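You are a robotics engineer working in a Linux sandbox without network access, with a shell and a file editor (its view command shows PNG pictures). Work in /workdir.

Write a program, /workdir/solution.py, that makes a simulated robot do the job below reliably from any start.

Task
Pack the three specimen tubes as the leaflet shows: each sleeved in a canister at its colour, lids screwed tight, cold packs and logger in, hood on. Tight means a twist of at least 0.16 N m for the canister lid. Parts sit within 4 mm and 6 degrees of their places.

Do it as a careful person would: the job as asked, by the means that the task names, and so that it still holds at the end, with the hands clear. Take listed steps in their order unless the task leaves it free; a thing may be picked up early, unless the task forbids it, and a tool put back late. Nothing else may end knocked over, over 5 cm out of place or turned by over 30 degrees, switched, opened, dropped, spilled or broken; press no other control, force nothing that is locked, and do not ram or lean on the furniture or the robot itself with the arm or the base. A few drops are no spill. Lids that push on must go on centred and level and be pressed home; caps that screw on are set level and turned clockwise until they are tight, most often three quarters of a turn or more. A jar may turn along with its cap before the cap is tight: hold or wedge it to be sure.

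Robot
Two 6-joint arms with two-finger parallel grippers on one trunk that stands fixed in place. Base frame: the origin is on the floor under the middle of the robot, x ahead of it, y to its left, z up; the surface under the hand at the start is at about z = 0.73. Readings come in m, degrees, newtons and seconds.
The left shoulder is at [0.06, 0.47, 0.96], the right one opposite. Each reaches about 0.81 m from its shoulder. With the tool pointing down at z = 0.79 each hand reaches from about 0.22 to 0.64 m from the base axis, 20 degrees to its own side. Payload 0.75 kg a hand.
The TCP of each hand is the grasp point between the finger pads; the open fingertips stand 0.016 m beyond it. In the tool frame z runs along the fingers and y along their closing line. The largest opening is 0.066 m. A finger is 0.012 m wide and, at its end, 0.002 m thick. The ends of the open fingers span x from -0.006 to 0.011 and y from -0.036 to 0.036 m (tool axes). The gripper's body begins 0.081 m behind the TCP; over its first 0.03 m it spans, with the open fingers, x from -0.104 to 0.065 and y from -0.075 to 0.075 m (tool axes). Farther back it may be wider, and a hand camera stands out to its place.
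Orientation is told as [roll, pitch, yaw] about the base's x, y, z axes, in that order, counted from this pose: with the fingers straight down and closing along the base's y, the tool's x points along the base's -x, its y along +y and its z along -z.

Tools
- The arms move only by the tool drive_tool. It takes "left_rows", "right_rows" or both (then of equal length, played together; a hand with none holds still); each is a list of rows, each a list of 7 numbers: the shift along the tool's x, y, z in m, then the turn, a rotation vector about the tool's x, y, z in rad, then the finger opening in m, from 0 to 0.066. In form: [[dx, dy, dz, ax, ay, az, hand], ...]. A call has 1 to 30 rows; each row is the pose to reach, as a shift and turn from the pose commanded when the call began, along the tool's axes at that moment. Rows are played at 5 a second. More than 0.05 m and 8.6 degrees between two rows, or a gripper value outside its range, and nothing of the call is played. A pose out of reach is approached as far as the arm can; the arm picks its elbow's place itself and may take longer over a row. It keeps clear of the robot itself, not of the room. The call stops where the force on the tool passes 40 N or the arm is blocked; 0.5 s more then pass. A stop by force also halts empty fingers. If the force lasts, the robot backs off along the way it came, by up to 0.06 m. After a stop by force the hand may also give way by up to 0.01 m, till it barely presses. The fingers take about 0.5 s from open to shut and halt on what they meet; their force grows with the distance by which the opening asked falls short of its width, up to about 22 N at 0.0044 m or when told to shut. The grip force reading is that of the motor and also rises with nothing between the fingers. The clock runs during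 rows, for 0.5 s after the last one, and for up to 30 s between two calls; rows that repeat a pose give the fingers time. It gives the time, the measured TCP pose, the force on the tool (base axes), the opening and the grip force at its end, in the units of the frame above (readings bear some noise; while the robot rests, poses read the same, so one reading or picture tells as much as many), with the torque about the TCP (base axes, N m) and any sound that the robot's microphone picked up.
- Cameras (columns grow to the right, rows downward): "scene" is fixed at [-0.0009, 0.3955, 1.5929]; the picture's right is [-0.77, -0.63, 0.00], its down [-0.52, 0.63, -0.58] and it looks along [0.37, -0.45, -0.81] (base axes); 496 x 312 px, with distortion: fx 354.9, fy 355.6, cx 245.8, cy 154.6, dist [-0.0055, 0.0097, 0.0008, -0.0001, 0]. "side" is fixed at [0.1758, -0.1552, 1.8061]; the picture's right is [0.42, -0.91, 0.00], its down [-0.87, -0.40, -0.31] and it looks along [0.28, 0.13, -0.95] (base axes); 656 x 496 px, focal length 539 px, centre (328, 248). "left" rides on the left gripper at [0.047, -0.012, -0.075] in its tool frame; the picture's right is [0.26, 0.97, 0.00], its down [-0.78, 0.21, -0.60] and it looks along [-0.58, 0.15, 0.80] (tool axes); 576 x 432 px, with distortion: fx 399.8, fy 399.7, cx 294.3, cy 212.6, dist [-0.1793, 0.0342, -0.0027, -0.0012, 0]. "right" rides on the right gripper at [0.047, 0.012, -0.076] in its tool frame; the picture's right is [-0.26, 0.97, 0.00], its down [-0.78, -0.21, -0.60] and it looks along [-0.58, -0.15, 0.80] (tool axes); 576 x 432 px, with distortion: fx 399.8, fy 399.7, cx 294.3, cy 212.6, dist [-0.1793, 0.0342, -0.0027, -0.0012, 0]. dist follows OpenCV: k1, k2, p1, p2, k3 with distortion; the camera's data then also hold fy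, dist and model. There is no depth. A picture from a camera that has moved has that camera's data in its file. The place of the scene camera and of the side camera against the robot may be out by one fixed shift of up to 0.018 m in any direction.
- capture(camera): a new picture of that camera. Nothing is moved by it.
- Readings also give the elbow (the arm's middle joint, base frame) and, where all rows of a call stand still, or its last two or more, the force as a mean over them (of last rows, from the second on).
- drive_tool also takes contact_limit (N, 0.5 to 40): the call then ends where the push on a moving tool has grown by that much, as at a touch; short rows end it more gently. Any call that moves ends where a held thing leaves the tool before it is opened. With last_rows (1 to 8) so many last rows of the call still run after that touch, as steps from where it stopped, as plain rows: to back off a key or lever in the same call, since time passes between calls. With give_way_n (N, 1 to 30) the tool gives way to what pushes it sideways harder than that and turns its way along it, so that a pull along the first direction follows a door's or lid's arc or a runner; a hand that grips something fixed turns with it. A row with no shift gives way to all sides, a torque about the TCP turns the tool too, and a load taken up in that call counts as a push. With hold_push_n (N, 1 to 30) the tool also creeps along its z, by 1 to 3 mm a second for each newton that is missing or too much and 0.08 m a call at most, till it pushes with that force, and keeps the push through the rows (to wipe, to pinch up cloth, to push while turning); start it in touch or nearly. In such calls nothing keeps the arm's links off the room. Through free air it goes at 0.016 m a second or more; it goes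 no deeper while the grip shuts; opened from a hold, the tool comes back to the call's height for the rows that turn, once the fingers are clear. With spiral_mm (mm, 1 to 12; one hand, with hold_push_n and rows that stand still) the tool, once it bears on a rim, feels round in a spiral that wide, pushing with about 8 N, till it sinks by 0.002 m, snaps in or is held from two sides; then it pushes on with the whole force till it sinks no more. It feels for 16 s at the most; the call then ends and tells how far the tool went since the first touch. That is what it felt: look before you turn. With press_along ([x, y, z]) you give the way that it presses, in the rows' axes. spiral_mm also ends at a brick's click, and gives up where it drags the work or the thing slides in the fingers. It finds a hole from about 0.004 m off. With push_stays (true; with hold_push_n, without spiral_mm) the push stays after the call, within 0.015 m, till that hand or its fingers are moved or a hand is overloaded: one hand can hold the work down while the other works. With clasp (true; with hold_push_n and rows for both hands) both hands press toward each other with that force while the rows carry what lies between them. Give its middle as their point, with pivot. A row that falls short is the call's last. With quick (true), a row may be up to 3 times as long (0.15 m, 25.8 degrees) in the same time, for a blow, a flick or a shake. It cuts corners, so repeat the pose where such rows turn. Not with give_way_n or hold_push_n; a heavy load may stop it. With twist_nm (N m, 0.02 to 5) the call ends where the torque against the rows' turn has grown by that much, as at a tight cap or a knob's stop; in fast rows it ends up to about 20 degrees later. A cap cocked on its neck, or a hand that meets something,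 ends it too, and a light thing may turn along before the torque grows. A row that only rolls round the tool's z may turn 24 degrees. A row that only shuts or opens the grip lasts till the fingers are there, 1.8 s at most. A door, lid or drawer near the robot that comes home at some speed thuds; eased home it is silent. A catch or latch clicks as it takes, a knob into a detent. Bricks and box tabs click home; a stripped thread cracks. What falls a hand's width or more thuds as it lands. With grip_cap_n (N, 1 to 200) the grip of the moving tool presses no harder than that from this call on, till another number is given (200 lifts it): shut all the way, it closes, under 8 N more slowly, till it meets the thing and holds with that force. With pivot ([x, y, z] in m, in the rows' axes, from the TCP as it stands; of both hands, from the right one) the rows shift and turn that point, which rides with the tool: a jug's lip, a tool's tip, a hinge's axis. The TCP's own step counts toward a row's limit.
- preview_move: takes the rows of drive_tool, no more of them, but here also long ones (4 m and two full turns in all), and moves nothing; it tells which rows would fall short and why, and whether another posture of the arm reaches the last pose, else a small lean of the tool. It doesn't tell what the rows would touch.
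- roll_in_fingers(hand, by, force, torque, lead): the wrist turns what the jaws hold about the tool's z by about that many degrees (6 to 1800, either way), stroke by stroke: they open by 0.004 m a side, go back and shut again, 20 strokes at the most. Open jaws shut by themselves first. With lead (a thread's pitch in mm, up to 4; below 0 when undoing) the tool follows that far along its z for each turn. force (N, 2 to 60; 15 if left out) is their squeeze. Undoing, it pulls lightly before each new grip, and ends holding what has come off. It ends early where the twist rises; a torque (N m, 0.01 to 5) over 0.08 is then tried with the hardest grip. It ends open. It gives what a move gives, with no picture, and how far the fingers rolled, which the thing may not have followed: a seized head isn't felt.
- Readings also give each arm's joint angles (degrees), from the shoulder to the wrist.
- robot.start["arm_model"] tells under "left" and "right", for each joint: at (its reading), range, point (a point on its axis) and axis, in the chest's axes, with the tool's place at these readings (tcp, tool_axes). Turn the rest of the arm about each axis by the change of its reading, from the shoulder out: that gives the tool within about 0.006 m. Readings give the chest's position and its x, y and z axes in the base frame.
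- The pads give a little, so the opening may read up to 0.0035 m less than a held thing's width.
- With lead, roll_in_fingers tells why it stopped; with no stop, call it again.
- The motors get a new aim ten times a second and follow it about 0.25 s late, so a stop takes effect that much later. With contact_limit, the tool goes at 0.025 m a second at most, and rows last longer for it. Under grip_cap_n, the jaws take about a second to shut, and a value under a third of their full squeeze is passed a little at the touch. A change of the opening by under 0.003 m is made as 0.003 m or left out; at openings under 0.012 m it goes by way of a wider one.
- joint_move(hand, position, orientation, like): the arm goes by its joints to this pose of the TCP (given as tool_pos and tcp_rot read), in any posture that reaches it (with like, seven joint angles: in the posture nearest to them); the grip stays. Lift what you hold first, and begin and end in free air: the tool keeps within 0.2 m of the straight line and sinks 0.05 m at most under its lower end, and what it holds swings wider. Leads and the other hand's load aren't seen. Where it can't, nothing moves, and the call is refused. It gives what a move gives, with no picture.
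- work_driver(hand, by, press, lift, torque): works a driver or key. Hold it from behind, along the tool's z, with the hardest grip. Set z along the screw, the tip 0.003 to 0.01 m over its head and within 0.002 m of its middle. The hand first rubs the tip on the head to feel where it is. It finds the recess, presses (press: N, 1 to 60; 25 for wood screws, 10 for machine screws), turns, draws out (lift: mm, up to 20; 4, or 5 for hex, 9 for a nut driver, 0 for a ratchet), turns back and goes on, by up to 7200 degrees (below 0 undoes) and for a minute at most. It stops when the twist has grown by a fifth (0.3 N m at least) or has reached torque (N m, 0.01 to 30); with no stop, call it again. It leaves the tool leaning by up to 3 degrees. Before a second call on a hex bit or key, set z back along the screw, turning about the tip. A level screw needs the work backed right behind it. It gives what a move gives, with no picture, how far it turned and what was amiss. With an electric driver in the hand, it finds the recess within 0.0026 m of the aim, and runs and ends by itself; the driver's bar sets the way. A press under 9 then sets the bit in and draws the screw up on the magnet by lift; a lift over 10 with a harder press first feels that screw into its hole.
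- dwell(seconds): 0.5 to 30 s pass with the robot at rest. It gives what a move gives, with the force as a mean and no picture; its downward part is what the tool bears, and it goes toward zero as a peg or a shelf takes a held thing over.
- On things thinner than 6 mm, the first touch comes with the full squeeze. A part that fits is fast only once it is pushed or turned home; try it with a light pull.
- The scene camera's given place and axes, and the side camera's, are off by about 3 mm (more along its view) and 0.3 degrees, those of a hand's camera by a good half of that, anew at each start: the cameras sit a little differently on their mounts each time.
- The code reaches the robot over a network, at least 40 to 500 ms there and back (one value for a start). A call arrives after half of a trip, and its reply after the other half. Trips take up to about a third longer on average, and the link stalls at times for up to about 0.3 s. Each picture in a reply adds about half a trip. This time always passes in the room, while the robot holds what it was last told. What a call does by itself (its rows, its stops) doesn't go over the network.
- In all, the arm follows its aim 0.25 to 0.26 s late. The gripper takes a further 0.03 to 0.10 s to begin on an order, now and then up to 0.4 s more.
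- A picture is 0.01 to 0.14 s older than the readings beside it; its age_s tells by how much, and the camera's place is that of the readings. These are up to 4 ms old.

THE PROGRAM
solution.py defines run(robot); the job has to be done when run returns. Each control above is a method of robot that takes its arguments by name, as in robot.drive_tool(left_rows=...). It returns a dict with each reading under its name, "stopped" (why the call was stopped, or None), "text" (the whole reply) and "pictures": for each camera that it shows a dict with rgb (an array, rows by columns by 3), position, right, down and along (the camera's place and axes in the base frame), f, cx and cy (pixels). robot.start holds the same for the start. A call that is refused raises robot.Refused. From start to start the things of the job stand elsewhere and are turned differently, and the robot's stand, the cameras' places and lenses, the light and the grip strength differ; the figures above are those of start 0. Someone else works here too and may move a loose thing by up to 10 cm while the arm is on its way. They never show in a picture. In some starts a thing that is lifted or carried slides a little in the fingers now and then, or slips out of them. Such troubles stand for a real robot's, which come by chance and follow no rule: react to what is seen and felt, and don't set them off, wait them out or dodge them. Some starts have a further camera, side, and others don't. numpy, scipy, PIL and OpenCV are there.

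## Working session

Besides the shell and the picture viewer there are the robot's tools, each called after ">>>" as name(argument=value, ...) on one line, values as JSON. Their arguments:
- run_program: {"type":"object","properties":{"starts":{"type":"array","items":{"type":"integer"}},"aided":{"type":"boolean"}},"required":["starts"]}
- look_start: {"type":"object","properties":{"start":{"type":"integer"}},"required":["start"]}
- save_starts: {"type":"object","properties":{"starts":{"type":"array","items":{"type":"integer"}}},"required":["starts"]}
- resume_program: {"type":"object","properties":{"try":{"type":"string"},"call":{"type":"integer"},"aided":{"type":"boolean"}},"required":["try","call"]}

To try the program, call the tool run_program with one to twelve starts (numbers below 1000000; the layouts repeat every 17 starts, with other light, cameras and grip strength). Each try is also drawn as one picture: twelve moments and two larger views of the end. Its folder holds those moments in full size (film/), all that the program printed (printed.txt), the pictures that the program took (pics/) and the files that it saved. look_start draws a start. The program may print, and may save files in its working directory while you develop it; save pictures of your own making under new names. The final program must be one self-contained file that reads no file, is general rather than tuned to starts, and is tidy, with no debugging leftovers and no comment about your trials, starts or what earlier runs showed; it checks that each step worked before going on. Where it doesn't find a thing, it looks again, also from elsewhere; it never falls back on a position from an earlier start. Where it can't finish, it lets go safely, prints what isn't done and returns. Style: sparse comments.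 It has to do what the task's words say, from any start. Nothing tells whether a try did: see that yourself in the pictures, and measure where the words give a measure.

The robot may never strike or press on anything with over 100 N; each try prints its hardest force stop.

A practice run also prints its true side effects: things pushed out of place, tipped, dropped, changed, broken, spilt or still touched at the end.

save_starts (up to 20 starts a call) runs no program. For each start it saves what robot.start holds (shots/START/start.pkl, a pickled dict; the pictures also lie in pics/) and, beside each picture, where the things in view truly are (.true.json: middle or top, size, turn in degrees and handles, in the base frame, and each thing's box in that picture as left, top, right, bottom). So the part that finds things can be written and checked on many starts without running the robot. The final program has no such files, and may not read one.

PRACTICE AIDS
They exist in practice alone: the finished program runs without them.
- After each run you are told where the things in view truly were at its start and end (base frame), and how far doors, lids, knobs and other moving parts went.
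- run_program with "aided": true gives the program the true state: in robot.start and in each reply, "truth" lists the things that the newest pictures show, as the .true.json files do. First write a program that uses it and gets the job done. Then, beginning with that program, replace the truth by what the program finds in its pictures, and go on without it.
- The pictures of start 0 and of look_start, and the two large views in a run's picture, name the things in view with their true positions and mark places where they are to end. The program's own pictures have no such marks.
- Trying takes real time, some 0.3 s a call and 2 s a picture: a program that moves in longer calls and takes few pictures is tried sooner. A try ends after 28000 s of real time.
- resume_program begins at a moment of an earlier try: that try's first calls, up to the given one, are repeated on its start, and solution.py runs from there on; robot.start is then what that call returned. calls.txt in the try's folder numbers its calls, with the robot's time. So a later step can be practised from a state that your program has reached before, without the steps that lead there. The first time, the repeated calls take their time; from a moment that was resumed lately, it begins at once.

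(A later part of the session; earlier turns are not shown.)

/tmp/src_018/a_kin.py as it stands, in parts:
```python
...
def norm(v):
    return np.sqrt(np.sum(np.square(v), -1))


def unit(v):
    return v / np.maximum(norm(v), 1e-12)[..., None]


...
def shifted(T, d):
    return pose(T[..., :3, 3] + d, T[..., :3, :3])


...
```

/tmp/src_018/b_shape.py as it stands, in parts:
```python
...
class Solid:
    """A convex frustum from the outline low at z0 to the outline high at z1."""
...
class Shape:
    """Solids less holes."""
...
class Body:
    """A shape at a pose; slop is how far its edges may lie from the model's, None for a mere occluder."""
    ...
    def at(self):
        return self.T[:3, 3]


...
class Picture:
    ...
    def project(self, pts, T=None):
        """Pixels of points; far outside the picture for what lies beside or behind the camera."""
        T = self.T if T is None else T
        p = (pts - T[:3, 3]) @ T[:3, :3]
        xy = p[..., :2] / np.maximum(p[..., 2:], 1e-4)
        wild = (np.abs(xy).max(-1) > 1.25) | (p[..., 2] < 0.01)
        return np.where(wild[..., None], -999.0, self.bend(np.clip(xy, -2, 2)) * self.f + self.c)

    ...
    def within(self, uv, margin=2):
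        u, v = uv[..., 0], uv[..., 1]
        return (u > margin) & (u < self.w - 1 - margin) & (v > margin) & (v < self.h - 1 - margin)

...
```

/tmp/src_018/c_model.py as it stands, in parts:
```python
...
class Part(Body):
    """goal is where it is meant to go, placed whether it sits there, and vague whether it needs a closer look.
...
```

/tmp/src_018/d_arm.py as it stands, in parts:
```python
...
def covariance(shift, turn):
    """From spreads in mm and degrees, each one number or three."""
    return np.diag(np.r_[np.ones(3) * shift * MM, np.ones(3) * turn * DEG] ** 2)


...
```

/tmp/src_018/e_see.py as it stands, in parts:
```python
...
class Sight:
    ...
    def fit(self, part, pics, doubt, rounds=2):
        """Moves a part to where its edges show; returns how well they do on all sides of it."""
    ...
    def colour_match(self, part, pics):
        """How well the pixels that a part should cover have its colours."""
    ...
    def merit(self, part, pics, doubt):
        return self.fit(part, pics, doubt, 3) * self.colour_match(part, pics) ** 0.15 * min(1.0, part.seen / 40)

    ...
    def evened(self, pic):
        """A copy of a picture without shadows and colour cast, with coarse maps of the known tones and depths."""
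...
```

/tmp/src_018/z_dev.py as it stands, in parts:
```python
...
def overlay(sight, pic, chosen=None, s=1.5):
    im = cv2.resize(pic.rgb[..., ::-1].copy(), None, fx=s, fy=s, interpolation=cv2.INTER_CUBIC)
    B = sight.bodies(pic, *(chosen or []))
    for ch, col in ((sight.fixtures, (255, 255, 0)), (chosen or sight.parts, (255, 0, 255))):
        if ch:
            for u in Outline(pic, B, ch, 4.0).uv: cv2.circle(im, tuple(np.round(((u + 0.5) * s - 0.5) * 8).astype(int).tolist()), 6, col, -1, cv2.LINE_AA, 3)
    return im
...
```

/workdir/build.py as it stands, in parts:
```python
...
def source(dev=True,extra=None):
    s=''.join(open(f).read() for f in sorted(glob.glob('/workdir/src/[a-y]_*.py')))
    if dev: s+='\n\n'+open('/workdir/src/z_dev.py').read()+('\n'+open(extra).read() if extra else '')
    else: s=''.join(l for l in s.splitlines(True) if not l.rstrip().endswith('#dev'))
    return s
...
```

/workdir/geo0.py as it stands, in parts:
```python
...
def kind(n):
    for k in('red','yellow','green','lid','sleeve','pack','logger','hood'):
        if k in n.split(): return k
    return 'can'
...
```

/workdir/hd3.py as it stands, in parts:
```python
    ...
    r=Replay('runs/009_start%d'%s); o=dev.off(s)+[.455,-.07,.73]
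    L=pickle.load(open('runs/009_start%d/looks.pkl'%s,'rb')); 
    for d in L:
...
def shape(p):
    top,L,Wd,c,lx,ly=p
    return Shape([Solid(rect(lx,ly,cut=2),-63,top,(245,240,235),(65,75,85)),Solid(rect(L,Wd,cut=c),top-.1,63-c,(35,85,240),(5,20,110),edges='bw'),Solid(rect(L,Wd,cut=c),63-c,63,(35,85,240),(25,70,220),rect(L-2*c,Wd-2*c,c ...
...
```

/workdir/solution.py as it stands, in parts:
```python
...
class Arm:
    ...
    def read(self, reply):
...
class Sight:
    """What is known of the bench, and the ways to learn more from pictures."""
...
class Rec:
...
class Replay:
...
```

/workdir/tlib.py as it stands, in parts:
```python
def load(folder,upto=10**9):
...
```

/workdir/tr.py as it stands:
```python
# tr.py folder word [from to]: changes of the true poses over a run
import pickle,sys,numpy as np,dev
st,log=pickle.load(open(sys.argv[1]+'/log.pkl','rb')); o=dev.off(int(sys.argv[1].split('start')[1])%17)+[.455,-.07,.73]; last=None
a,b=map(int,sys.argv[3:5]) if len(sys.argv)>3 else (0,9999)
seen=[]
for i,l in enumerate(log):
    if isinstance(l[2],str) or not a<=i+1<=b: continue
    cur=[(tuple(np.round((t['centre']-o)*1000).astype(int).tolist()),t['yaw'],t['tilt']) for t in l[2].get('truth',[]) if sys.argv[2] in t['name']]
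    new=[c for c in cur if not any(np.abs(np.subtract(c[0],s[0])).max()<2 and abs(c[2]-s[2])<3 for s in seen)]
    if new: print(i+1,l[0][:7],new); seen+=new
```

```bash
cd /workdir && cat rp.py dev.py; cat ed.py
```

```text
# replays a run with its own solution.py, keeping every best_fit (part, pics, poses) for offline work:  rp.py folder
import sys,types
folder=sys.argv[1]; M=types.ModuleType('M'); sys.modules['M']=M; exec(open(folder+'/solution.py').read(),M.__dict__); import copy,pickle,cv2,numpy as np
r=M.Replay(folder); OUT=[]; old=M.Sight.best_fit
def hook(self,part,pics,starts,doubt,enough=.04):
    m=old(self,part,pics,starts,doubt,enough)
    OUT.append(dict(i=r.i,kind=part.kind.name,held=bool(part.holder),T=part.T,starts=starts,doubt=doubt,m=m,parts=[(p.kind.name,p.T,p.placed) for p in self.parts if p is not part],
       pics=[dict(rgb=p.rgb,f=p.f,c=p.c,dist=p.dist,T=p.T,h=p.h,w=p.w,mask=None,sure=p.sure,screens=[([(s.__dict__) for s in b.shape.solids],b.T) for b in p.screens]) for p in pics]))
    return m
M.Sight.best_fit=hook
R=M.Rec(r)
try: M.main(R) if hasattr(M,"main") else M.run_final(R)
except BaseException as e: print('ended',repr(e))
pickle.dump(OUT,open(folder+'/fits.pkl','wb')); print(len(OUT))
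import json,glob,pickle,cv2,numpy as np
np.set_printoptions(precision=4,suppress=True,linewidth=170)
def proj(d,p):
    q=np.asarray(p,float)-d['position']; z=q@np.array(d['along']); x=q@np.array(d['right'])/z; y=q@np.array(d['down'])/z
    k1,k2,p1,p2,k3=d.get('dist',np.zeros(5)); r=x*x+y*y; g=1+k1*r+k2*r*r
    return np.stack([d['cx']+d['f']*(x*g+2*p1*x*y+p2*(r+2*x*x)), d['cy']+d.get('fy',d['f'])*(y*g+p1*(r+2*y*y)+2*p2*x*y)],-1)
def ortho(d,z,x0,x1,y0,y1,res):
    X,Y=np.meshgrid(np.arange(x1,x0,-res),np.arange(y1,y0,-res),indexing='ij')
    uv=proj(d,np.stack([X,Y,np.full_like(X,z)],-1)).astype('f4')
    return cv2.remap(d['rgb'][...,::-1].copy(),uv[...,0],uv[...,1],cv2.INTER_CUBIC)
def start(s): return pickle.load(open(f'shots/{s}/start.pkl','rb'))
def truth(s):
    T={}
    for f in glob.glob(f'shots/{s}/pics/*.true.json'):
        for t in json.load(open(f))['things']: T[(t['name'],tuple(t['centre']))]=t
    return list(T.values())
def off(s):
    c=[t for t in truth(s) if 'logger' in t['name']][0]['centre']; return np.array([c[0]-0.3,c[1]+0.13,0])
def pic(f):
    d={k:(np.array(v) if isinstance(v,list) else v) for k,v in json.load(open(f[:-4]+'.json')).items()}; d['rgb']=cv2.imread(f)[...,::-1].copy(); return d
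def scatter(x,y,c=None,title='',w=320,h=260):
    x,y=np.asarray(x,float),np.asarray(y,float); im=np.full((h,w,3),255,'u1'); lo=np.array([x.min(),y.min()]); hi=np.array([x.max(),y.max()])+1e-9
    P=lambda a,b:(int(8+(a-lo[0])/(hi[0]-lo[0])*(w-16)),int(h-20-(b-lo[1])/(hi[1]-lo[1])*(h-40)))
    cv2.line(im,P(lo[0],0),P(hi[0],0),(190,)*3); cv2.line(im,P(0,lo[1]),P(0,hi[1]),(190,)*3)
    for i in range(len(x)): cv2.circle(im,P(x[i],y[i]),1,(0,0,0) if c is None else [(255,0,0),(0,160,0),(0,0,255)][int(c[i])+1],-1)
    cv2.putText(im,'%s y %.2f..%.2f'%(title,lo[1],hi[1]),(4,13),0,.42,(0,0,0)); cv2.putText(im,'x %.2f..%.2f'%(lo[0],hi[0]),(4,h-4),0,.42,(0,0,0)); cv2.rectangle(im,(0,0),(w-1,h-1),(0,0,0)); return im
def sub(f,old,new):
    s=open('/workdir/src/'+f).read(); assert s.count(old)==1,(f,s.count(old),old); open('/workdir/src/'+f,'w').write(s.replace(old,new))
def cut(f,a,b,new):
    s=open('/workdir/src/'+f).read(); i=s.index(a); j=s.index(b,i) if b else len(s); open('/workdir/src/'+f,'w').write(s[:i]+new+s[j:])
```

```bash
cd /workdir && export OMP_NUM_THREADS=1 && ls runs/018_start37 && cat > rg.py <<'E'
# rg.py folder stop: replay; on each look keep a snapshot (sight, pic) and rate the loose parts
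import sys,types
folder=sys.argv[1]; M=types.ModuleType('M'); sys.modules['M']=M; exec(open(folder+'/solution.py').read(),M.__dict__); import copy,pickle,cv2,numpy as np,dev
r=M.Replay(folder); r.stop=int(sys.argv[2]); OUT=[]; old=M.Sight.look; o=dev.off(int(folder.split('start')[1])%17)+[.455,-.07,.73]
def hook(self,arm):
    pic=old(self,arm); tr=r.log[r.i-1][2].get('truth',[])
    if self.parts:
        OUT.append(dict(i=r.i,parts=[(p.kind.name,p.T,p.placed,bool(p.holder)) for p in self.parts],truth=[(t['name'],np.array(t['centre'])-o) for t in tr],file=r.files[r.i-1],
          pic=dict(f=pic.f,c=pic.c,dist=pic.dist,T=pic.T,h=pic.h,w=pic.w,mask=None,sure=pic.sure),screens=[([(s.__dict__) for s in b.shape.solids],b.T) for b in pic.screens],tray=[s.top for s in self.tray.shape.solids[3:]]))
    return pic
M.Sight.look=hook
R=M.Rec(r)
try: M.run_final(R)
except BaseException as e: print('ended',repr(e))
pickle.dump(OUT,open(folder+'/looks.pkl','wb')); print(len(OUT))
E
(python rg.py runs/018_start37 665; python rg.py runs/018_start49 9999) & (python rg.py runs/018_start38 9999; python rg.py runs/018_start42 9999) ; wait
```

```text
calls.txt
film
film.png
log.pkl
notes.txt
pics
printed.txt
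solution.py
Packed: all steps are done.
161
ended Done('end')
154
Packed: all steps are done.
152
Packed: all steps are done.
189
```

```bash
cd /workdir && export OMP_NUM_THREADS=1 && cat > gl.py <<'E'
import sys,types,pickle,cv2,numpy as np,build
M=types.ModuleType('M'); sys.modules['M']=M; exec(build.source(),M.__dict__)
KINDS={k.name:k for k in M.NEEDED}
def scene(s):
    S=M.Sight()
    for n,T,pl,held in s['parts']:
        p=M.Part(KINDS[n],T); p.placed=pl; p.holder=held or None; S.parts.append(p)
    return S,picture(s)
def picture(s):
    pic=M.Picture.__new__(M.Picture); pic.__dict__.update(s['pic']); pic.rgb=np.ascontiguousarray(cv2.imread(s['file'])[...,::-1]); pic.screens=[]
    for sol,T in s['screens']:
        L=[]
        for d in sol: x=M.Solid.__new__(M.Solid); x.__dict__.update(d); L.append(x)
        pic.screens.append(M.Body(M.Shape(L),T))
    return pic
def err(s,p):
    w={'lid':'lid','canister':'square','sleeve':'sleeve','cold pack':'cold'}.get(p.kind.name,p.kind.name.split()[0])
    return min([np.linalg.norm(c-p.at) for n,c in s['truth'] if w in n],default=np.nan)*1000
if __name__=='__main__':
  R=[]
  for f in sys.argv[1:]:
    for s in pickle.load(open('runs/%s/looks.pkl'%f,'rb')):
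        S,pic=scene(s)
        for p in S.parts:
            if p.placed or p.holder: continue
            T=p.T; e=err(s,p); inside=bool(pic.within(pic.project(p.at),20)); p.seen=0
            m=S.merit(p,[pic],M.SLID); cm=S.colour_match(p,[pic]); p.T=T
            if p.seen>12: R.append((f,s['i'],p.kind.name,round(e,1),inside,p.seen,round(m,2),round(float(cm),2),pic.sure,round(np.linalg.norm(p.at-pic.T[:3,3]),2)))
  pickle.dump(R,open('gl_%s.pkl'%sys.argv[1],'wb'))
E
python gl.py 018_start37 018_start49 & python gl.py 018_start38 018_start42; wait; python - <<'E'
import pickle,numpy as np
R=pickle.load(open('/workdir/gl_018_start37.pkl','rb'))+pickle.load(open('/workdir/gl_018_start38.pkl','rb'))
print(len(R))
print('moved'); [print(r) for r in R if r[3]>12 and r[2]!='lid']
for k in sorted({r[2] for r in R}):
    for lo,hi in((13,30),(30,50),(50,100),(100,999)):
        m=np.array([r[6] for r in R if r[2]==k and not(r[3]>12 and r[2]!='lid') and lo<=r[5]<hi])
        if len(m): print(k,lo,len(m),np.percentile(m,[0,2,10,50]).round(2))
E
```

```text
1247
moved
('018_start37', 222, 'sleeve', np.float64(17.7), True, 83, np.float64(0.34), 0.5, np.True_, np.float64(0.17))
('018_start37', 223, 'sleeve', np.float64(17.7), True, 73, np.float64(0.2), 0.52, np.True_, np.float64(0.26))
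('018_start37', 520, 'hood', np.float64(30.3), True, 101, np.float64(0.21), 0.7, False, np.float64(0.31))
('018_start37', 527, 'hood', np.float64(30.3), False, 49, np.float64(0.36), 0.69, False, np.float64(0.29))
('018_start37', 531, 'hood', np.float64(30.3), True, 94, np.float64(0.11), 0.66, np.True_, np.float64(0.7))
('018_start37', 537, 'hood', np.float64(30.3), True, 47, np.float64(0.18), 0.66, np.True_, np.float64(0.66))
('018_start37', 550, 'hood', np.float64(30.3), True, 40, np.float64(0.72), 0.76, np.True_, np.float64(0.55))
('018_start37', 554, 'hood', np.float64(30.3), False, 44, np.float64(0.33), 0.75, np.True_, np.float64(0.19))
('018_start37', 559, 'hood', np.float64(28.4), False, 49, np.float64(0.36), 0.71, np.True_, np.float64(0.19))
('018_start37', 564, 'hood', np.float64(26.2), False, 44, np.float64(0.45), 0.77, np.True_, np.float64(0.2))
('018_start37', 568, 'hood', np.float64(25.8), False, 54, np.float64(0.44), 0.68, np.True_, np.float64(0.17))
('018_start37', 574, 'hood', np.float64(25.8), True, 37, np.float64(0.61), 0.66, np.True_, np.float64(0.58))
('018_start37', 582, 'cold pack', np.float64(16.8), True, 82, np.float64(0.35), 0.41, np.True_, np.float64(0.19))
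('018_start37', 583, 'cold pack', np.float64(16.8), True, 93, np.float64(0.34), 0.41, np.True_, np.float64(0.25))
('018_start37', 583, 'hood', np.float64(25.8), True, 46, np.float64(0.25), 0.61, np.True_, np.float64(0.58))
('018_start37', 585, 'hood', np.float64(25.8), False, 77, np.float64(0.65), 0.61, np.True_, np.float64(0.21))
('018_start37', 589, 'hood', np.float64(23.1), False, 67, np.float64(0.75), 0.51, np.True_, np.float64(0.19))
('018_start37', 593, 'hood', np.float64(23.1), False, 53, np.float64(0.3), 0.75, np.True_, np.float64(0.37))
('018_start37', 601, 'cold pack', np.float64(13.7), True, 78, np.float64(0.57), 0.44, np.True_, np.float64(0.16))
('018_start37', 602, 'cold pack', np.float64(13.7), True, 33, np.float64(0.24), 0.24, np.True_, np.float64(0.25))
('018_start37', 602, 'hood', np.float64(23.1), False, 53, np.float64(0.29), 0.75, np.True_, np.float64(0.37))
('018_start37', 606, 'hood', np.float64(23.1), False, 44, np.float64(0.82), 0.81, np.True_, np.float64(0.26))
('018_start37', 615, 'hood', np.float64(23.1), True, 72, np.float64(0.29), 0.79, np.True_, np.float64(0.49))
('018_start37', 622, 'cold pack', np.float64(21.1), True, 84, np.float64(0.56), 0.54, np.True_, np.float64(0.18))
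('018_start37', 623, 'cold pack', np.float64(21.1), True, 88, np.float64(0.31), 0.5, np.True_, np.float64(0.3))
('018_start37', 623, 'hood', np.float64(23.1), True, 75, np.float64(0.29), 0.77, np.True_, np.float64(0.49))
('018_start37', 627, 'hood', np.float64(23.1), True, 33, np.float64(0.27), 0.67, np.True_, np.float64(0.38))
('018_start37', 635, 'hood', np.float64(23.1), True, 71, np.float64(0.34), 0.65, np.True_, np.float64(0.54))
('018_start37', 641, 'logger', np.float64(19.9), True, 92, np.float64(0.35), 0.46, np.True_, np.float64(0.18))
('018_start37', 641, 'hood', np.float64(23.1), False, 28, np.float64(0.31), 0.72, np.True_, np.float64(0.38))
('018_start37', 642, 'logger', np.float64(19.9), True, 35, np.float64(0.4), 0.42, np.True_, np.float64(0.25))
('018_start37', 642, 'hood', np.float64(23.1), True, 79, np.float64(0.39), 0.74, np.True_, np.float64(0.54))
('018_start37', 644, 'hood', np.float64(23.1), True, 147, np.float64(0.42), 0.65, np.True_, np.float64(0.2))
('018_start49', 235, 'sleeve', np.float64(17.6), True, 122, np.float64(0.15), 0.24, np.True_, np.float64(0.17))
('018_start49', 236, 'sleeve', np.float64(17.6), True, 42, np.float64(0.29), 0.56, np.True_, np.float64(0.25))
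('018_start49', 254, 'sleeve', np.float64(20.0), True, 91, np.float64(0.32), 0.51, np.True_, np.float64(0.17))
('018_start49', 255, 'sleeve', np.float64(20.0), True, 73, np.float64(0.39), 0.54, np.True_, np.float64(0.26))
('018_start49', 273, 'sleeve', np.float64(15.7), True, 116, np.float64(0.33), 0.47, np.True_, np.float64(0.18))
('018_start49', 274, 'sleeve', np.float64(15.7), True, 67, np.float64(0.25), 0.55, np.True_, np.float64(0.26))
('018_start49', 624, 'cold pack', np.float64(13.4), True, 55, np.float64(0.29), 0.51, np.True_, np.float64(0.2))
('018_start49', 625, 'cold pack', np.float64(13.4), True, 31, np.float64(0.26), 0.4, np.True_, np.float64(0.25))
('018_start49', 708, 'cold pack', np.float64(20.4), False, 65, np.float64(0.56), 0.38, np.True_, np.float64(0.16))
('018_start49', 709, 'cold pack', np.float64(20.4), True, 104, np.float64(0.32), 0.51, np.True_, np.float64(0.25))
('018_start38', 77, 'canister', np.float64(66.3), True, 210, np.float64(0.13), 0.37, np.True_, np.float64(0.17))
('018_start38', 176, 'canister', np.float64(16.0), True, 184, np.float64(0.3), 0.38, np.True_, np.float64(0.16))
('018_start38', 177, 'canister', np.float64(16.0), True, 131, np.float64(0.36), 0.46, np.True_, np.float64(0.25))
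('018_start38', 231, 'sleeve', np.float64(15.6), True, 91, np.float64(0.3), 0.5, np.True_, np.float64(0.17))
('018_start38', 232, 'sleeve', np.float64(15.6), True, 67, np.float64(0.36), 0.55, np.True_, np.float64(0.27))
('018_start38', 252, 'sleeve', np.float64(16.5), True, 91, np.float64(0.27), 0.53, np.True_, np.float64(0.17))
('018_start38', 253, 'sleeve', np.float64(16.5), True, 74, np.float64(0.23), 0.59, np.True_, np.float64(0.27))
('018_start38', 620, 'cold pack', np.float64(18.1), True, 45, np.float64(0.74), 0.37, np.True_, np.float64(0.18))
('018_start38', 621, 'cold pack', np.float64(18.1), True, 51, np.float64(0.23), 0.38, np.True_, np.float64(0.25))
('018_start38', 643, 'cold pack', np.float64(18.3), True, 55, np.float64(0.49), 0.53, np.True_, np.float64(0.17))
('018_start38', 644, 'cold pack', np.float64(18.3), True, 99, np.float64(0.31), 0.53, np.True_, np.float64(0.25))
('018_start38', 664, 'logger', np.float64(21.0), True, 94, np.float64(0.33), 0.45, np.True_, np.float64(0.18))
('018_start38', 665, 'logger', np.float64(21.0), True, 46, np.float64(0.48), 0.37, np.True_, np.float64(0.25))
('018_start42', 125, 'sleeve', np.float64(14.2), True, 94, np.float64(0.25), 0.52, np.True_, np.float64(0.17))
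('018_start42', 126, 'sleeve', np.float64(14.2), True, 68, np.float64(0.4), 0.52, np.True_, np.float64(0.26))
('018_start42', 142, 'sleeve', np.float64(18.0), True, 126, np.float64(0.19), 0.46, np.True_, np.float64(0.17))
('018_start42', 143, 'sleeve', np.float64(18.0), True, 72, np.float64(0.38), 0.55, np.True_, np.float64(0.26))
('018_start42', 164, 'sleeve', np.float64(15.1), True, 81, np.float64(0.27), 0.56, np.True_, np.float64(0.17))
('018_start42', 165, 'sleeve', np.float64(15.1), True, 39, np.float64(0.23), 0.49, np.True_, np.float64(0.25))
('018_start42', 589, 'cold pack', np.float64(24.1), False, 67, np.float64(0.54), 0.37, np.True_, np.float64(0.16))
('018_start42', 590, 'cold pack', np.float64(24.1), True, 81, np.float64(0.18), 0.52, np.True_, np.float64(0.25))
('018_start42', 608, 'logger', np.float64(18.1), True, 120, np.float64(0.48), 0.5, np.True_, np.float64(0.18))
('018_start42', 609, 'logger', np.float64(18.1), True, 68, np.float64(0.32), 0.59, np.True_, np.float64(0.25))
canister 13 6 [0.18 0.18 0.2  0.34]
canister 30 8 [0.35 0.38 0.51 0.6 ]
canister 50 31 [0.32 0.33 0.36 0.67]
canister 100 64 [0.23 0.3  0.47 0.66]
cold pack 13 63 [0.22 0.22 0.25 0.37]
cold pack 30 47 [0.48 0.51 0.54 0.63]
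cold pack 50 46 [0.29 0.48 0.55 0.72]
cold pack 100 7 [0.58 0.58 0.59 0.69]
green tube 13 15 [0.25 0.25 0.28 0.33]
green tube 30 12 [0.19 0.26 0.5  0.6 ]
green tube 50 21 [0.66 0.68 0.7  0.75]
hood 13 45 [0.22 0.23 0.25 0.37]
hood 30 37 [0.37 0.39 0.46 0.68]
hood 50 94 [0.5  0.56 0.63 0.75]
hood 100 41 [0.45 0.48 0.6  0.71]
lid 13 69 [0.03 0.2  0.25 0.39]
lid 30 73 [0.44 0.52 0.63 0.72]
lid 50 65 [0.27 0.56 0.66 0.78]
lid 100 35 [0.32 0.44 0.58 0.68]
logger 13 28 [0.22 0.23 0.26 0.36]
logger 30 27 [0.42 0.46 0.52 0.7 ]
logger 50 19 [0.42 0.43 0.46 0.73]
logger 100 11 [0.6  0.61 0.64 0.67]
red tube 13 20 [0.23 0.25 0.29 0.44]
red tube 30 32 [0.26 0.27 0.54 0.67]
red tube 50 24 [0.35 0.48 0.7  0.77]
sleeve 13 44 [0.18 0.19 0.23 0.34]
sleeve 30 37 [0.26 0.37 0.47 0.68]
sleeve 50 63 [0.24 0.44 0.58 0.74]
sleeve 100 32 [0.52 0.53 0.55 0.68]
yellow tube 13 10 [0.27 0.27 0.29 0.4 ]
yellow tube 30 38 [0.36 0.38 0.49 0.68]
yellow tube 50 17 [0.31 0.32 0.56 0.74]
```

```bash
cd /workdir && export OMP_NUM_THREADS=1 && cat > gl2.py <<'E'
from gl import *
import time
np.set_printoptions(precision=2,suppress=True,linewidth=200)
for f in sys.argv[1:]:
    notes=open('runs/%s/notes.txt'%f).read().split('\n'); picks={int(notes[i-1].split()[0][1:]):l for i,l in enumerate(notes) if l.startswith('pick ')}
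    for s in pickle.load(open('runs/%s/looks.pkl'%f,'rb')):
        if s['i'] not in picks: continue
        S,pic=scene(s); l=picks[s['i']]; at=np.array(l[l.index('(')+1:l.index('|')].split(),float)/1000
        p=min(S.parts,key=lambda p:np.linalg.norm(p.at-at)); T=p.T; out=[]
        flat=[a for a in T[:3,:3].T if abs(a[2])<.7]
        for d in [0*M.EX]+[k*M.unit(a*(1,1,0)) for a in flat for k in(-.026,-.013,.013,.026)]:
            p.T=M.shifted(T,d); m=S.merit(p,[pic],M.covariance((3,3,1),(1,1,4))); out.append((m,np.linalg.norm(p.at-T[:3,3])*1000,err(s,p)))
        far=[o for o in out[1:] if o[1]>8]; b=max(far,default=(0,0,0))
        if b[0]>out[0][0]-.2 or out[0][0]<.5: print(f,s['i'],p.kind.name,np.array(out[0]),'best far',np.array(b))
E
python gl2.py 018_start37 018_start49 & python gl2.py 018_start38 018_start42; wait
```

```text
018_start38 77 canister [ 0.12  2.94 68.54] best far [ 0.2  17.22 63.91]
018_start38 582 cold pack [0.59 0.88 0.74] best far [ 0.51 23.5  23.7 ]
018_start38 667 hood [0.62 2.43 2.45] best far [ 0.47 24.05 23.98]
018_start42 520 cold pack [0.57 0.65 0.52] best far [ 0.48 22.59 22.65]
018_start42 549 cold pack [0.78 1.12 0.95] best far [0.63 9.37 9.13]
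018_start37 559 cold pack [0.66 0.33 0.85] best far [ 0.49 11.93 11.62]
018_start37 644 hood [ 0.44  3.85 20.93] best far [ 0.68 24.47  1.57]
018_start49 123 canister [0.49 0.5  0.46] best far [ 0.3  11.35 11.36]
018_start49 592 cold pack [0.58 1.23 1.29] best far [ 0.49 25.78 25.62]
018_start49 712 logger [0.59 3.46 3.22] best far [0.42 9.63 9.39]
```

```bash
cd /workdir && export OMP_NUM_THREADS=1 && grep -n "^shove" -B3 -A32 runs/018_start35/notes.txt | sed -n 1,50p | cut -c1-220; grep -H "^shove" -A14 runs/018_start*/notes.txt runs/013_start*/notes.txt | grep "shove\|lose\|pick" | cut -c1-170
```

```text
1168-#521 capture right
1169-lid (-0.4 78.1 101.0 | yaw -0.0 tilt 2.2)
1170-STEP cold packs in
1171:shove [ 7.9  -0.33 -0.  ] right 0.066 (-265.6 -390.1 25.3 | yaw 150.0 tilt 160.0) [16.9 -0.7  0.   0.   0.   0. ]
1172-#522 joint_move 
1173-move right 42 [-18.77  11.84  52.49   9.27  45.39   8.93]
1174-#523 drive_tool 
1175-#524 drive_tool 
1176-servo right [ 0.08 -0.12  0.03  0.1   0.14 -0.19] [ 1.  1.  1.  1. -1. -1.] [-0.2  0.6  0.5  0.1 -0.   0.2]
1177-lose cold pack (-233.9 -417.0 9.1 | yaw -92.4 tilt 89.9)
1178-#525 drive_tool 
1179-move right 13 [-2.56 -6.58 45.72 -1.38 70.32 15.58]
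1180-#526 drive_tool 
1181-servo right [ 0.09  0.08  0.12 -0.09 -0.08  0.17] [ 1. -1. -1. -1.  1.  1.] [-0.6  0.  -0.7 -0.1  0.1 -0. ]
1182-#527 capture right
1183-move right 14 [-28.47  -2.97  41.26  -0.03  71.49 -56.02]
1184-#528 drive_tool 
1185-servo right [ 0.08  0.22 -0.1   0.14  0.23  0.02] [-1.  1. -1.  1.  1. -1.] [ 0.   0.8 -0.2  0.2  0.3 -0. ]
1186-#529 capture right
1187-below cold pack []
1188-move right 11 [-12.37  -0.82  10.7  -18.72 100.44 -71.19]
1189-#530 drive_tool 
1190-servo right [0.02 0.22 0.04 0.07 0.   0.1 ] [ 1.  1. -1. -1.  1. -1.] [ 0.2  0.3 -1.4  0.1  0.2 -0.1]
1191-#531 capture right
1192-move right 8 [ 18.62 -17.75  28.07 -17.09 101.38 -67.08]
1193-#532 drive_tool 
1194-servo right [-0.12  0.28 -0.35  0.18  0.09 -0.12] [ 1. -1.  1.  1.  1.  1.] [ 1.1  0.6  0.3  0.2  0.1 -0.1]
1195-#533 capture right
1196-homes cold pack [(np.float64(0.33), np.float64(0.71)), (0.0, np.float64(0.1)), (0.0, np.float64(0.53)), (np.float64(0.65), np.float64(0.7))]
1197-seed cold pack [0. 0. 1.] 0.56 0.0 (-245.6 -431.1 39.0 | yaw 86.9 tilt 4.0)
1198-seed cold pack [0. 0. 1.] 0.55 0.0 (-231.6 -392.2 36.9 | yaw 86.2 tilt 14.0)
1199-seed cold pack [0. 0. 1.] 0.53 0.0 (-254.2 -416.3 27.1 | yaw 90.5 tilt 8.0)
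1200-seed cold pack [0. 0. 1.] 0.53 0.0 (-246.6 -380.5 33.6 | yaw -2.8 tilt 0.7)
1201-seed cold pack [0. 0. 1.] 0.49 0.13 (-233.3 -416.2 41.0 | yaw 87.0 tilt 10.8)
1202-  flip 0.49 [np.float64(0.48)]
1203-seed cold pack [0. 1. 0.] 0.83 0.49 (-234.7 -417.4 8.9 | yaw 88.4 tilt 90.1)
--
1210-seed cold pack [-0. -0. -1.] 0.48 0.0 (-247.4 -437.1 37.1 | yaw 7.5 tilt 176.6)
1211-seed cold pack [1. 0. 0.] 0.47 0.0 (-204.8 -430.4 35.9 | yaw 178.7 tilt 90.7)
1212-found cold pack (-234.7 -417.4 8.9 | yaw 88.4 tilt 90.1) 0.49
1213:shove [ 8.69 -0.25 -0.  ] right 0.066 (-266.4 -391.2 25.1 | yaw 150.0 tilt 160.0) [17.7 -0.5  0.   0.   0.   0. ]
1214-move right 31 [-19.07  11.87  52.56   9.16  45.32   8.71]
1215-#534 drive_tool 
1216-#535 drive_tool 
1217-servo right [-0.09  0.12 -0.16  0.01  0.21 -0.09] [-1.  1.  1.  1. -1.  1.] [ 0.2 -0.3  0.   0.1  0.1 -0. ]
1218-lose cold pack (-234.7 -417.4 8.9 | yaw 88.4 tilt 90.1)
1219-#536 drive_tool 
1220-move right 13 [-2.68 -6.64 45.83 -1.35 70.27 15.6 ]
1221-#537 drive_tool 
1222-servo right [ 0.01 -0.29  0.22 -0.07 -0.28  0.1 ] [ 1. -1. -1. -1.  1.  1.] [-0.2 -0.2 -0.  -0.1 -0.4 -0. ]
runs/018_start35/notes.txt:shove [ 7.9  -0.33 -0.  ] right 0.066 (-265.6 -390.1 25.3 | yaw 150.0 tilt 160.0) [16.9 -0.7  0.   0.   0.   0. ]
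runs/018_start35/notes.txt-lose cold pack (-233.9 -417.0 9.1 | yaw -92.4 tilt 89.9)
runs/018_start35/notes.txt:shove [ 8.69 -0.25 -0.  ] right 0.066 (-266.4 -391.2 25.1 | yaw 150.0 tilt 160.0) [17.7 -0.5  0.   0.   0.   0. ]
runs/018_start35/notes.txt-lose cold pack (-234.7 -417.4 8.9 | yaw 88.4 tilt 90.1)
runs/018_start35/notes.txt:shove [ 7.56 -0.09 -0.  ] right 0.066 (-265.3 -391.5 25.8 | yaw 150.0 tilt 160.0) [17.6 -0.2  0.   0.   0.   0. ]
runs/018_start35/notes.txt-lose cold pack (-233.6 -416.8 9.6 | yaw 89.3 tilt 90.1)
runs/018_start35/notes.txt:shove [ 8.2  -0.12 -0.  ] right 0.066 (-266.0 -393.1 25.7 | yaw 150.0 tilt 160.0) [18.2 -0.3  0.   0.   0.   0. ]
runs/018_start35/notes.txt-lose cold pack (-234.2 -418.6 9.5 | yaw 89.2 tilt 90.3)
runs/018_start35/notes.txt:shove [ 7.11 -0.01 -0.  ] right 0.066 (-264.8 -393.0 25.5 | yaw 150.0 tilt 160.0) [17.1 -0.   0.   0.   0.   0. ]
runs/018_start35/notes.txt-lose cold pack (-233.1 -417.8 9.3 | yaw 89.9 tilt 90.1)
runs/018_start39/notes.txt:shove [ 6.85 -0.02 -0.  ] right 0.0 (-279.9 -318.5 25.0 | yaw -90.0 tilt 150.0) [17.8 -0.   0.   0.   0.   0. ]
runs/018_start39/notes.txt-lose cold pack (-232.8 -321.2 9.2 | yaw -90.1 tilt 89.9)
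runs/018_start39/notes.txt:shove [ 7.45 -0.01 -0.  ] right 0.0 (-280.5 -318.6 24.7 | yaw -90.0 tilt 150.0) [18.4 -0.   0.   0.   0.   0. ]
runs/018_start39/notes.txt-lose cold pack (-233.4 -321.1 8.9 | yaw -90.1 tilt 89.9)
runs/018_start39/notes.txt:shove [ 7.47 -0.01 -0.  ] right 0.0 (-280.5 -318.5 24.8 | yaw -90.0 tilt 150.0) [18.5 -0.   0.   0.   0.   0. ]
runs/018_start39/notes.txt-lose cold pack (-233.5 -321.0 8.9 | yaw -90.0 tilt 90.0)
runs/018_start42/notes.txt:shove [ 9.46  0.63 -0.  ] right 0.066 (-267.1 -243.4 25.3 | yaw -150.0 tilt 160.0) [18.4  1.2  0.   0.   0.   0. ]
runs/018_start42/notes.txt-lose cold pack (-235.5 -215.1 9.1 | yaw -86.2 tilt 90.0)
runs/018_start42/notes.txt:shove [ 8.09  0.22 -0.  ] right 0.066 (-265.8 -240.6 25.2 | yaw -150.0 tilt 160.0) [17.1  0.5  0.   0.   0.   0. ]
runs/018_start42/notes.txt-lose cold pack (-234.1 -214.4 9.0 | yaw -88.4 tilt 90.0)
runs/018_start43/notes.txt:shove [15.87 -4.12 -0.  ] right 0.066 (-271.8 -324.0 25.2 | yaw 150.0 tilt 160.0) [23.6 -6.1  0.   0.   0.   0. ]
runs/018_start43/notes.txt-lose cold pack (-241.9 -362.5 9.0 | yaw -104.5 tilt 89.9)
runs/018_start43/notes.txt:shove [13.99 -2.82 -0.  ] right 0.066 (-270.6 -329.1 25.0 | yaw 150.0 tilt 160.0) [21.8 -4.4  0.   0.   0.   0. ]
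runs/018_start43/notes.txt-lose cold pack (-240.0 -364.7 8.9 | yaw -101.4 tilt 89.9)
runs/018_start48/notes.txt:shove [-11.33 -11.29  -0.  ] right 0.0 (-141.8 -438.6 26.6 | yaw 165.2 tilt 170.0) [-20.5 -20.5   0.    0.    0.    0. ]
runs/018_start48/notes.txt-lose cold pack (-185.6 -475.4 9.3 | yaw -45.1 tilt 90.2)
runs/018_start49/notes.txt:shove [-6.88 -9.83 -0.  ] right 0.0 (-146.0 -434.9 30.1 | yaw 120.4 tilt 170.0) [-13.2 -18.8   0.    0.    0.    0. ]
runs/018_start49/notes.txt-lose cold pack (-179.3 -475.8 12.7 | yaw 144.9 tilt 83.3)
runs/013_start25/notes.txt:shove [ 9.35  0.64 -0.  ] right 0.066 (-267.0 -243.6 25.3 | yaw -150.0 tilt 160.0) [18.3  1.2  0.   0.   0.   0. ]
runs/013_start25/notes.txt-lose cold pack (-235.4 -215.2 9.1 | yaw -86.1 tilt 89.9)
runs/013_start25/notes.txt:shove [ 7.08 -0.03 -0.  ] right 0.066 (-264.8 -237.6 25.2 | yaw -150.0 tilt 160.0) [17.1 -0.1  0.   0.   0.   0. ]
runs/013_start25/notes.txt-lose cold pack (-233.1 -213.1 9.1 | yaw -90.3 tilt 89.9)
```

```bash
cd /workdir && export OMP_NUM_THREADS=1 && awk '/STEP canisters/{exit} 1' runs/018_start35/notes.txt | grep -i "lid\|search\|flip" | cut -c1-150; grep -n "lid" runs/018_start35/notes.txt | grep "pick\|found\|inspect\|lose"; python tr.py runs/018_start35 lid 0 480 | head -20; grep -c "^search" runs/018_*/notes.txt
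```

```text
homes lid []
seed lid [0. 0. 1.] 0.94 0.63 (-101.7 442.9 27.5 | yaw 0.2 tilt 10.9)
seed lid [0. 0. 1.] 0.82 0.43 (-164.0 285.3 33.0 | yaw 2.1 tilt 0.1)
seed lid [0. 0. 1.] 0.5 0.39 (-167.0 203.7 33.1 | yaw -2.2 tilt 0.0)
seed lid [0. 0. 1.] 0.4 0.0 (-162.9 178.7 31.7 | yaw -1.1 tilt 6.3)
seed lid [0. 0. 1.] 0.31 0.1 (122.9 -511.7 25.0 | yaw -0.2 tilt 0.0)
seed lid [0. 0. 1.] 0.28 0.0 (88.4 -551.5 26.0 | yaw -0.2 tilt 2.8)
seed lid [0. 0. 1.] 0.26 0.0 (77.5 -504.7 25.2 | yaw 0.0 tilt 0.7)
found lid (-101.7 442.9 27.5 | yaw 0.2 tilt 10.9) 0.63
orient lid (-101.7 442.9 27.5 | yaw 0.2 tilt 10.9) [0. 0.] [ 0.   -2.64]
found lid (-164.0 285.3 33.0 | yaw 2.1 tilt 0.1) 0.43
orient lid (-164.0 285.3 33.0 | yaw 2.1 tilt 0.1) [0. 0.] [ 0.   -0.58]
found lid (-167.0 203.7 33.1 | yaw -2.2 tilt 0.0) 0.39
orient lid (-167.0 203.7 33.1 | yaw -2.2 tilt 0.0) [0. 0.] [ 0.   -0.85]
  flip 0.44 [np.float64(0.54)]
  flip 0.2 [np.float64(0.18)]
  flip 0.28 [np.float64(0.25)]
114:found lid (-101.7 442.9 27.5 | yaw 0.2 tilt 10.9) 0.63
116:found lid (-164.0 285.3 33.0 | yaw 2.1 tilt 0.1) 0.43
118:found lid (-167.0 203.7 33.1 | yaw -2.2 tilt 0.0) 0.39
742:inspect lid ('(-166.3 204.2 32.6 | yaw -3.1 tilt 0.6)', np.float64(0.39))
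771:inspect lid None
780:pick lid right 0.5 134 [-0.4  0.2 -0.4  0.4 -0.3 -0.1] (-166.8 204.4 32.2 | yaw -3.2 tilt 1.1) tilt 15
891:pick lid left 0.76 163 [ 0.5  1.6  0.9  0.5  0.4 -1.3] (-101.3 444.5 28.4 | yaw -1.1 tilt 10.4) tilt 45
1039:found lid (-164.0 285.3 33.0 | yaw 0.3 tilt 0.1) 0.51
1049:pick lid right 0.76 131 [ 0.6  1.7 -0.6  0.7 -0.2 -0.1] (-163.4 287.0 32.4 | yaw 0.2 tilt 0.9) tilt 35
1 joint_m [((-102, 445, 30), -33.0, 11)]
363 drive_t [((-105, 445, 50), -32.0, 12)]
367 drive_t [((-11, 172, 128), 93.0, 55)]
368 drive_t [((-1, 0, 166), 148.0, 1)]
373 drive_t [((-2, 3, 121), 149.0, 1)]
374 drive_t [((0, 4, 120), 149.0, 1)]
375 drive_t [((-1, 3, 117), 149.0, 1)]
376 drive_t [((0, 3, 108), 149.0, 1)]
377 drive_t [((0, 1, 108), 149.0, 0)]
398 drive_t [((1, 1, 106), -150.0, 0)]
401 drive_t [((-1, 0, 106), -149.0, 1)]
405 drive_t [((1, 1, 104), 61.0, 0)]
416 drive_t [((-1, 1, 103), -128.0, 1)]
428 drive_t [((1, 1, 102), 149.0, 0)]
runs/018_start34/notes.txt:0
runs/018_start35/notes.txt:1
runs/018_start36/notes.txt:1
runs/018_start37/notes.txt:0
runs/018_start38/notes.txt:2
runs/018_start39/notes.txt:0
runs/018_start40/notes.txt:3
runs/018_start42/notes.txt:0
runs/018_start43/notes.txt:0
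runs/018_start46/notes.txt:0
runs/018_start48/notes.txt:0
runs/018_start49/notes.txt:4
```

```bash
cd /workdir && export OMP_NUM_THREADS=1 && sed -n 722,782p runs/018_start35/notes.txt | grep -v "^servo\|^move" | cut -c1-200; for s in 36 38 40 49; do grep "^search" runs/018_start$s/notes.txt; done; grep -h "^found" runs/018_*/notes.txt | awk '{k=$2; if($3!~/\(/)k=k" "$3; m[k]=m[k]" "$NF} END{for(k in m) print k, m[k]}'
```

```text
#283 drive_tool 
#284 capture left
seed lid [0. 0. 1.] 0.49 0.31 (-166.4 204.2 33.0 | yaw 0.1 tilt 0.1)
seed lid [0. 1. 0.] 0.45 0.08 (-162.9 206.4 31.2 | yaw 172.3 tilt 82.7)
seed lid [-0. -0. -1.] 0.42 0.25 (-166.4 204.2 33.0 | yaw 1.4 tilt 179.9)
rummage lid [(np.float64(2.65), '(-166.3 206.6 28.5 | yaw 2.1 tilt 11.7)'), (np.float64(2.7), '(-164.7 207.4 27.8 | yaw 41.8 tilt 10.7)'), (np.float64(2.66), '(-164.7 206.6 30.3 | yaw 5.1 tilt 9.0)'),
  tumbled 0.36 179 (-166.3 204.2 32.6 | yaw 0.7 tilt 0.5) 1
  tumbled 0.37 180 (-166.3 204.2 32.6 | yaw 44.3 tilt 0.6) 1
  tumbled 0.36 179 (-166.3 204.2 32.6 | yaw 8.0 tilt 0.6) 1
  tumbled 0.36 178 (-166.3 204.2 32.6 | yaw 94.5 tilt 0.6) 1
  tumbled 0.37 181 (-166.3 204.2 32.6 | yaw 132.1 tilt 0.5) 1
  tumbled 0.28 299 (-166.3 204.2 32.6 | yaw -91.9 tilt 179.3) 1
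  tumbled 0.25 176 (-161.7 207.3 33.7 | yaw 174.2 tilt 20.4) 7
  tumbled 0.36 180 (-166.3 204.2 32.6 | yaw 12.0 tilt 0.6) 1
  tumbled 0.24 276 (-164.2 205.9 31.9 | yaw 1.9 tilt 170.7) 5
  tumbled 0.19 199 (-167.9 205.7 30.8 | yaw -54.0 tilt 88.8) 4
  tumbled 0.28 297 (-166.3 204.2 32.5 | yaw 129.7 tilt 179.2) 1
  tumbled 0.28 298 (-166.3 204.2 32.5 | yaw 43.3 tilt 179.0) 1
  reconsider [('(-166.3 204.2 32.6 | yaw -3.1 tilt 0.6)', np.float64(0.39))]
inspect lid ('(-166.3 204.2 32.6 | yaw -3.1 tilt 0.6)', np.float64(0.39))
orient lid (-166.3 204.2 32.6 | yaw -3.1 tilt 0.6) [ 0.   -0.85] [ 0.   -1.55]
#285 drive_tool 
#286 capture left
#287 drive_tool 
#288 capture left
seed lid [0. 0. 1.] 0.58 0.32 (-163.7 286.1 33.0 | yaw 0.3 tilt 0.1)
  flip 0.15 [np.float64(0.14), np.float64(0.15), np.float64(0.14)]
seed lid [0. 1. 0.] 0.5 0.15 (-161.0 285.7 33.9 | yaw 172.8 tilt 90.0)
seed lid [-0. -0. -1.] 0.48 0.25 (-163.7 286.0 33.0 | yaw 0.8 tilt 179.9)
seed lid [0. 1. 0.] 0.27 0.0 (-173.8 282.7 34.9 | yaw 22.2 tilt 91.9)
rummage lid [(np.float64(2.33), '(-162.5 289.4 32.9 | yaw 42.4 tilt 167.9)'), (np.float64(2.27), '(-162.3 289.1 28.3 | yaw -43.5 tilt 12.3)'), (np.float64(2.24), '(-163.6 289.0 30.9 | yaw 97.0 tilt 10
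  tumbled 0.25 298 (-163.5 286.1 32.4 | yaw 42.2 tilt 179.0) 1
  tumbled 0.36 179 (-163.5 286.1 32.5 | yaw -43.5 tilt 0.5) 1
  tumbled 0.35 179 (-163.5 286.1 32.5 | yaw 100.0 tilt 0.5) 1
  tumbled 0.36 179 (-163.5 286.1 32.5 | yaw -32.1 tilt 0.6) 1
  tumbled 0.35 179 (-163.5 286.1 32.5 | yaw 12.7 tilt 0.7) 1
  tumbled 0.36 179 (-163.5 286.1 32.5 | yaw 132.5 tilt 0.6) 1
  tumbled 0.25 301 (-163.5 286.1 32.4 | yaw -35.3 tilt 179.1) 1
  tumbled 0.16 208 (-159.7 286.5 31.1 | yaw -16.5 tilt 85.3) 5
  tumbled 0.35 178 (-163.5 286.1 32.5 | yaw -31.3 tilt 0.6) 1
  tumbled 0.25 299 (-163.5 286.1 32.4 | yaw -44.3 tilt 179.0) 1
  tumbled 0.25 300 (-163.5 286.1 32.4 | yaw -33.7 tilt 179.0) 1
  tumbled 0.25 298 (-163.5 286.1 32.4 | yaw -43.6 tilt 179.0) 1
  reconsider [('(-163.5 286.1 32.5 | yaw 1.9 tilt 0.7)', np.float64(0.38))]
inspect lid None
plan lid 0.1  goal
#289 drive_tool 
#290 drive_tool 
#291 capture right
pick lid right 0.5 134 [-0.4  0.2 -0.4  0.4 -0.3 -0.1] (-166.8 204.4 32.2 | yaw -3.2 tilt 1.1) tilt 15
#292 drive_tool 
search ['canister'] [-0.28 -0.02  0.15  0.52]
search ['lid', 'hood'] [-0.28 -0.02  0.15  0.52]
search ['hood'] [-0.28 -0.56  0.15  0.02]
search ['canister'] [-0.28 -0.02  0.15  0.52]
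search ['canister'] [-0.28 -0.56  0.15  0.02]
search ['canister'] [-0.28 -0.02  0.15  0.52]
search ['cold pack'] [-0.28 -0.02  0.15  0.52]
search ['cold pack'] [-0.28 -0.56  0.15  0.02]
search ['cold pack'] [-0.28 -0.02  0.15  0.52]
search ['cold pack'] [-0.28 -0.56  0.15  0.02]
cold pack  0.63 0.62 0.61 0.54 0.65 0.63 0.58 0.54 0.49 0.48 0.46 0.47 0.47 0.69 0.68 0.63 0.58 0.63 0.62 0.61 0.59 0.59 0.57 0.56 0.56 0.67 0.62 0.55 0.52 0.57 0.55 0.55 0.68 0.68 0.68 0.59 0.68 0.66 0.55 0.65 0.57 0.56 0.66 0.64 0.64 0.56 0.5 0.5 0.67 0.65 0.61 0.56 0.67 0.61 0.58 0.51 0.54 0.66 0.65 0.61 0.52 0.51
canister  0.59 0.59 0.52 0.64 0.64 0.47 0.47 0.45 0.42 0.65 0.64 0.54 0.73 0.65 0.64 0.54 0.61 0.58 0.52 0.4 0.39 0.58 0.7 0.62 0.55 0.53 0.47 0.47 0.49 0.6 0.55 0.43 0.63 0.6 0.59 0.61 0.52 0.42
logger  0.54 0.64 0.51 0.65 0.59 0.59 0.55 0.5 0.57 0.49 0.57 0.61
lid  0.6 0.57 0.56 0.63 0.43 0.39 0.51 0.66 0.56 0.46 0.56 0.55 0.52 0.65 0.57 0.55 0.56 0.55 0.51 0.63 0.56 0.46 0.63 0.6 0.58 0.59 0.58 0.47 0.66 0.63 0.59 0.69 0.65 0.54 0.62 0.54 0.53
green tube  0.69 0.63 0.61 0.71 0.71 0.62 0.6 0.4 0.62 0.4 0.58 0.63
hood  0.61 0.69 0.59 0.58 0.6 0.67 0.56 0.67 0.61 0.66 0.64 0.65
yellow tube  0.55 0.57 0.53 0.58 0.65 0.57 0.48 0.69 0.55 0.65 0.59 0.63
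sleeve  0.62 0.6 0.56 0.68 0.65 0.59 0.53 0.5 0.43 0.72 0.63 0.5 0.7 0.65 0.4 0.61 0.6 0.6 0.49 0.44 0.41 0.54 0.43 0.43 0.56 0.52 0.51 0.51 0.46 0.42 0.64 0.59 0.59 0.67 0.61 0.59
red tube  0.65 0.6 0.58 0.73 0.76 0.65 0.57 0.52 0.59 0.54 0.62 0.64
```

```bash
cd /workdir && export OMP_NUM_THREADS=1 && python rg.py runs/018_start35 292 && cat > gl3.py <<'E'
from gl import *
L={s['i']:s for s in pickle.load(open('runs/018_start35/looks.pkl','rb'))}
ims=[]
for i in (282,284,286,288):
    S,pic=scene(L[i]); y=.204 if i<285 else .286
    p=min([p for p in S.parts if p.kind is M.LID],key=lambda p:abs(p.at[1]-y))
    e=S.fit(p,[pic],M.LOOSE,3); print(i,round(e,2),S.colour_match(p,[pic]),p.seen)
    ev=S.evened(pic); print('  even',round(S.fit(p,[ev],M.LOOSE,3),2),S.colour_match(p,[ev]))
    ims.append(M.overlay(S,pic,[p],1.0))
cv2.imwrite('o.png',np.vstack([np.hstack(ims[:2]),np.hstack(ims[2:])]))
E
python gl3.py
```

```text
ended Done('end')
81
282 0.71 0.19485394271612577 89
  even 0.72 0.20719717802266346
284 0.69 0.24735395901644688 90
  even 0.67 0.5843646343732468
286 0.61 0.14046854963649594 90
  even 0.61 0.14756864779482687
288 0.68 0.3669940003925162 88
  even 0.69 0.6989708378258308
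```

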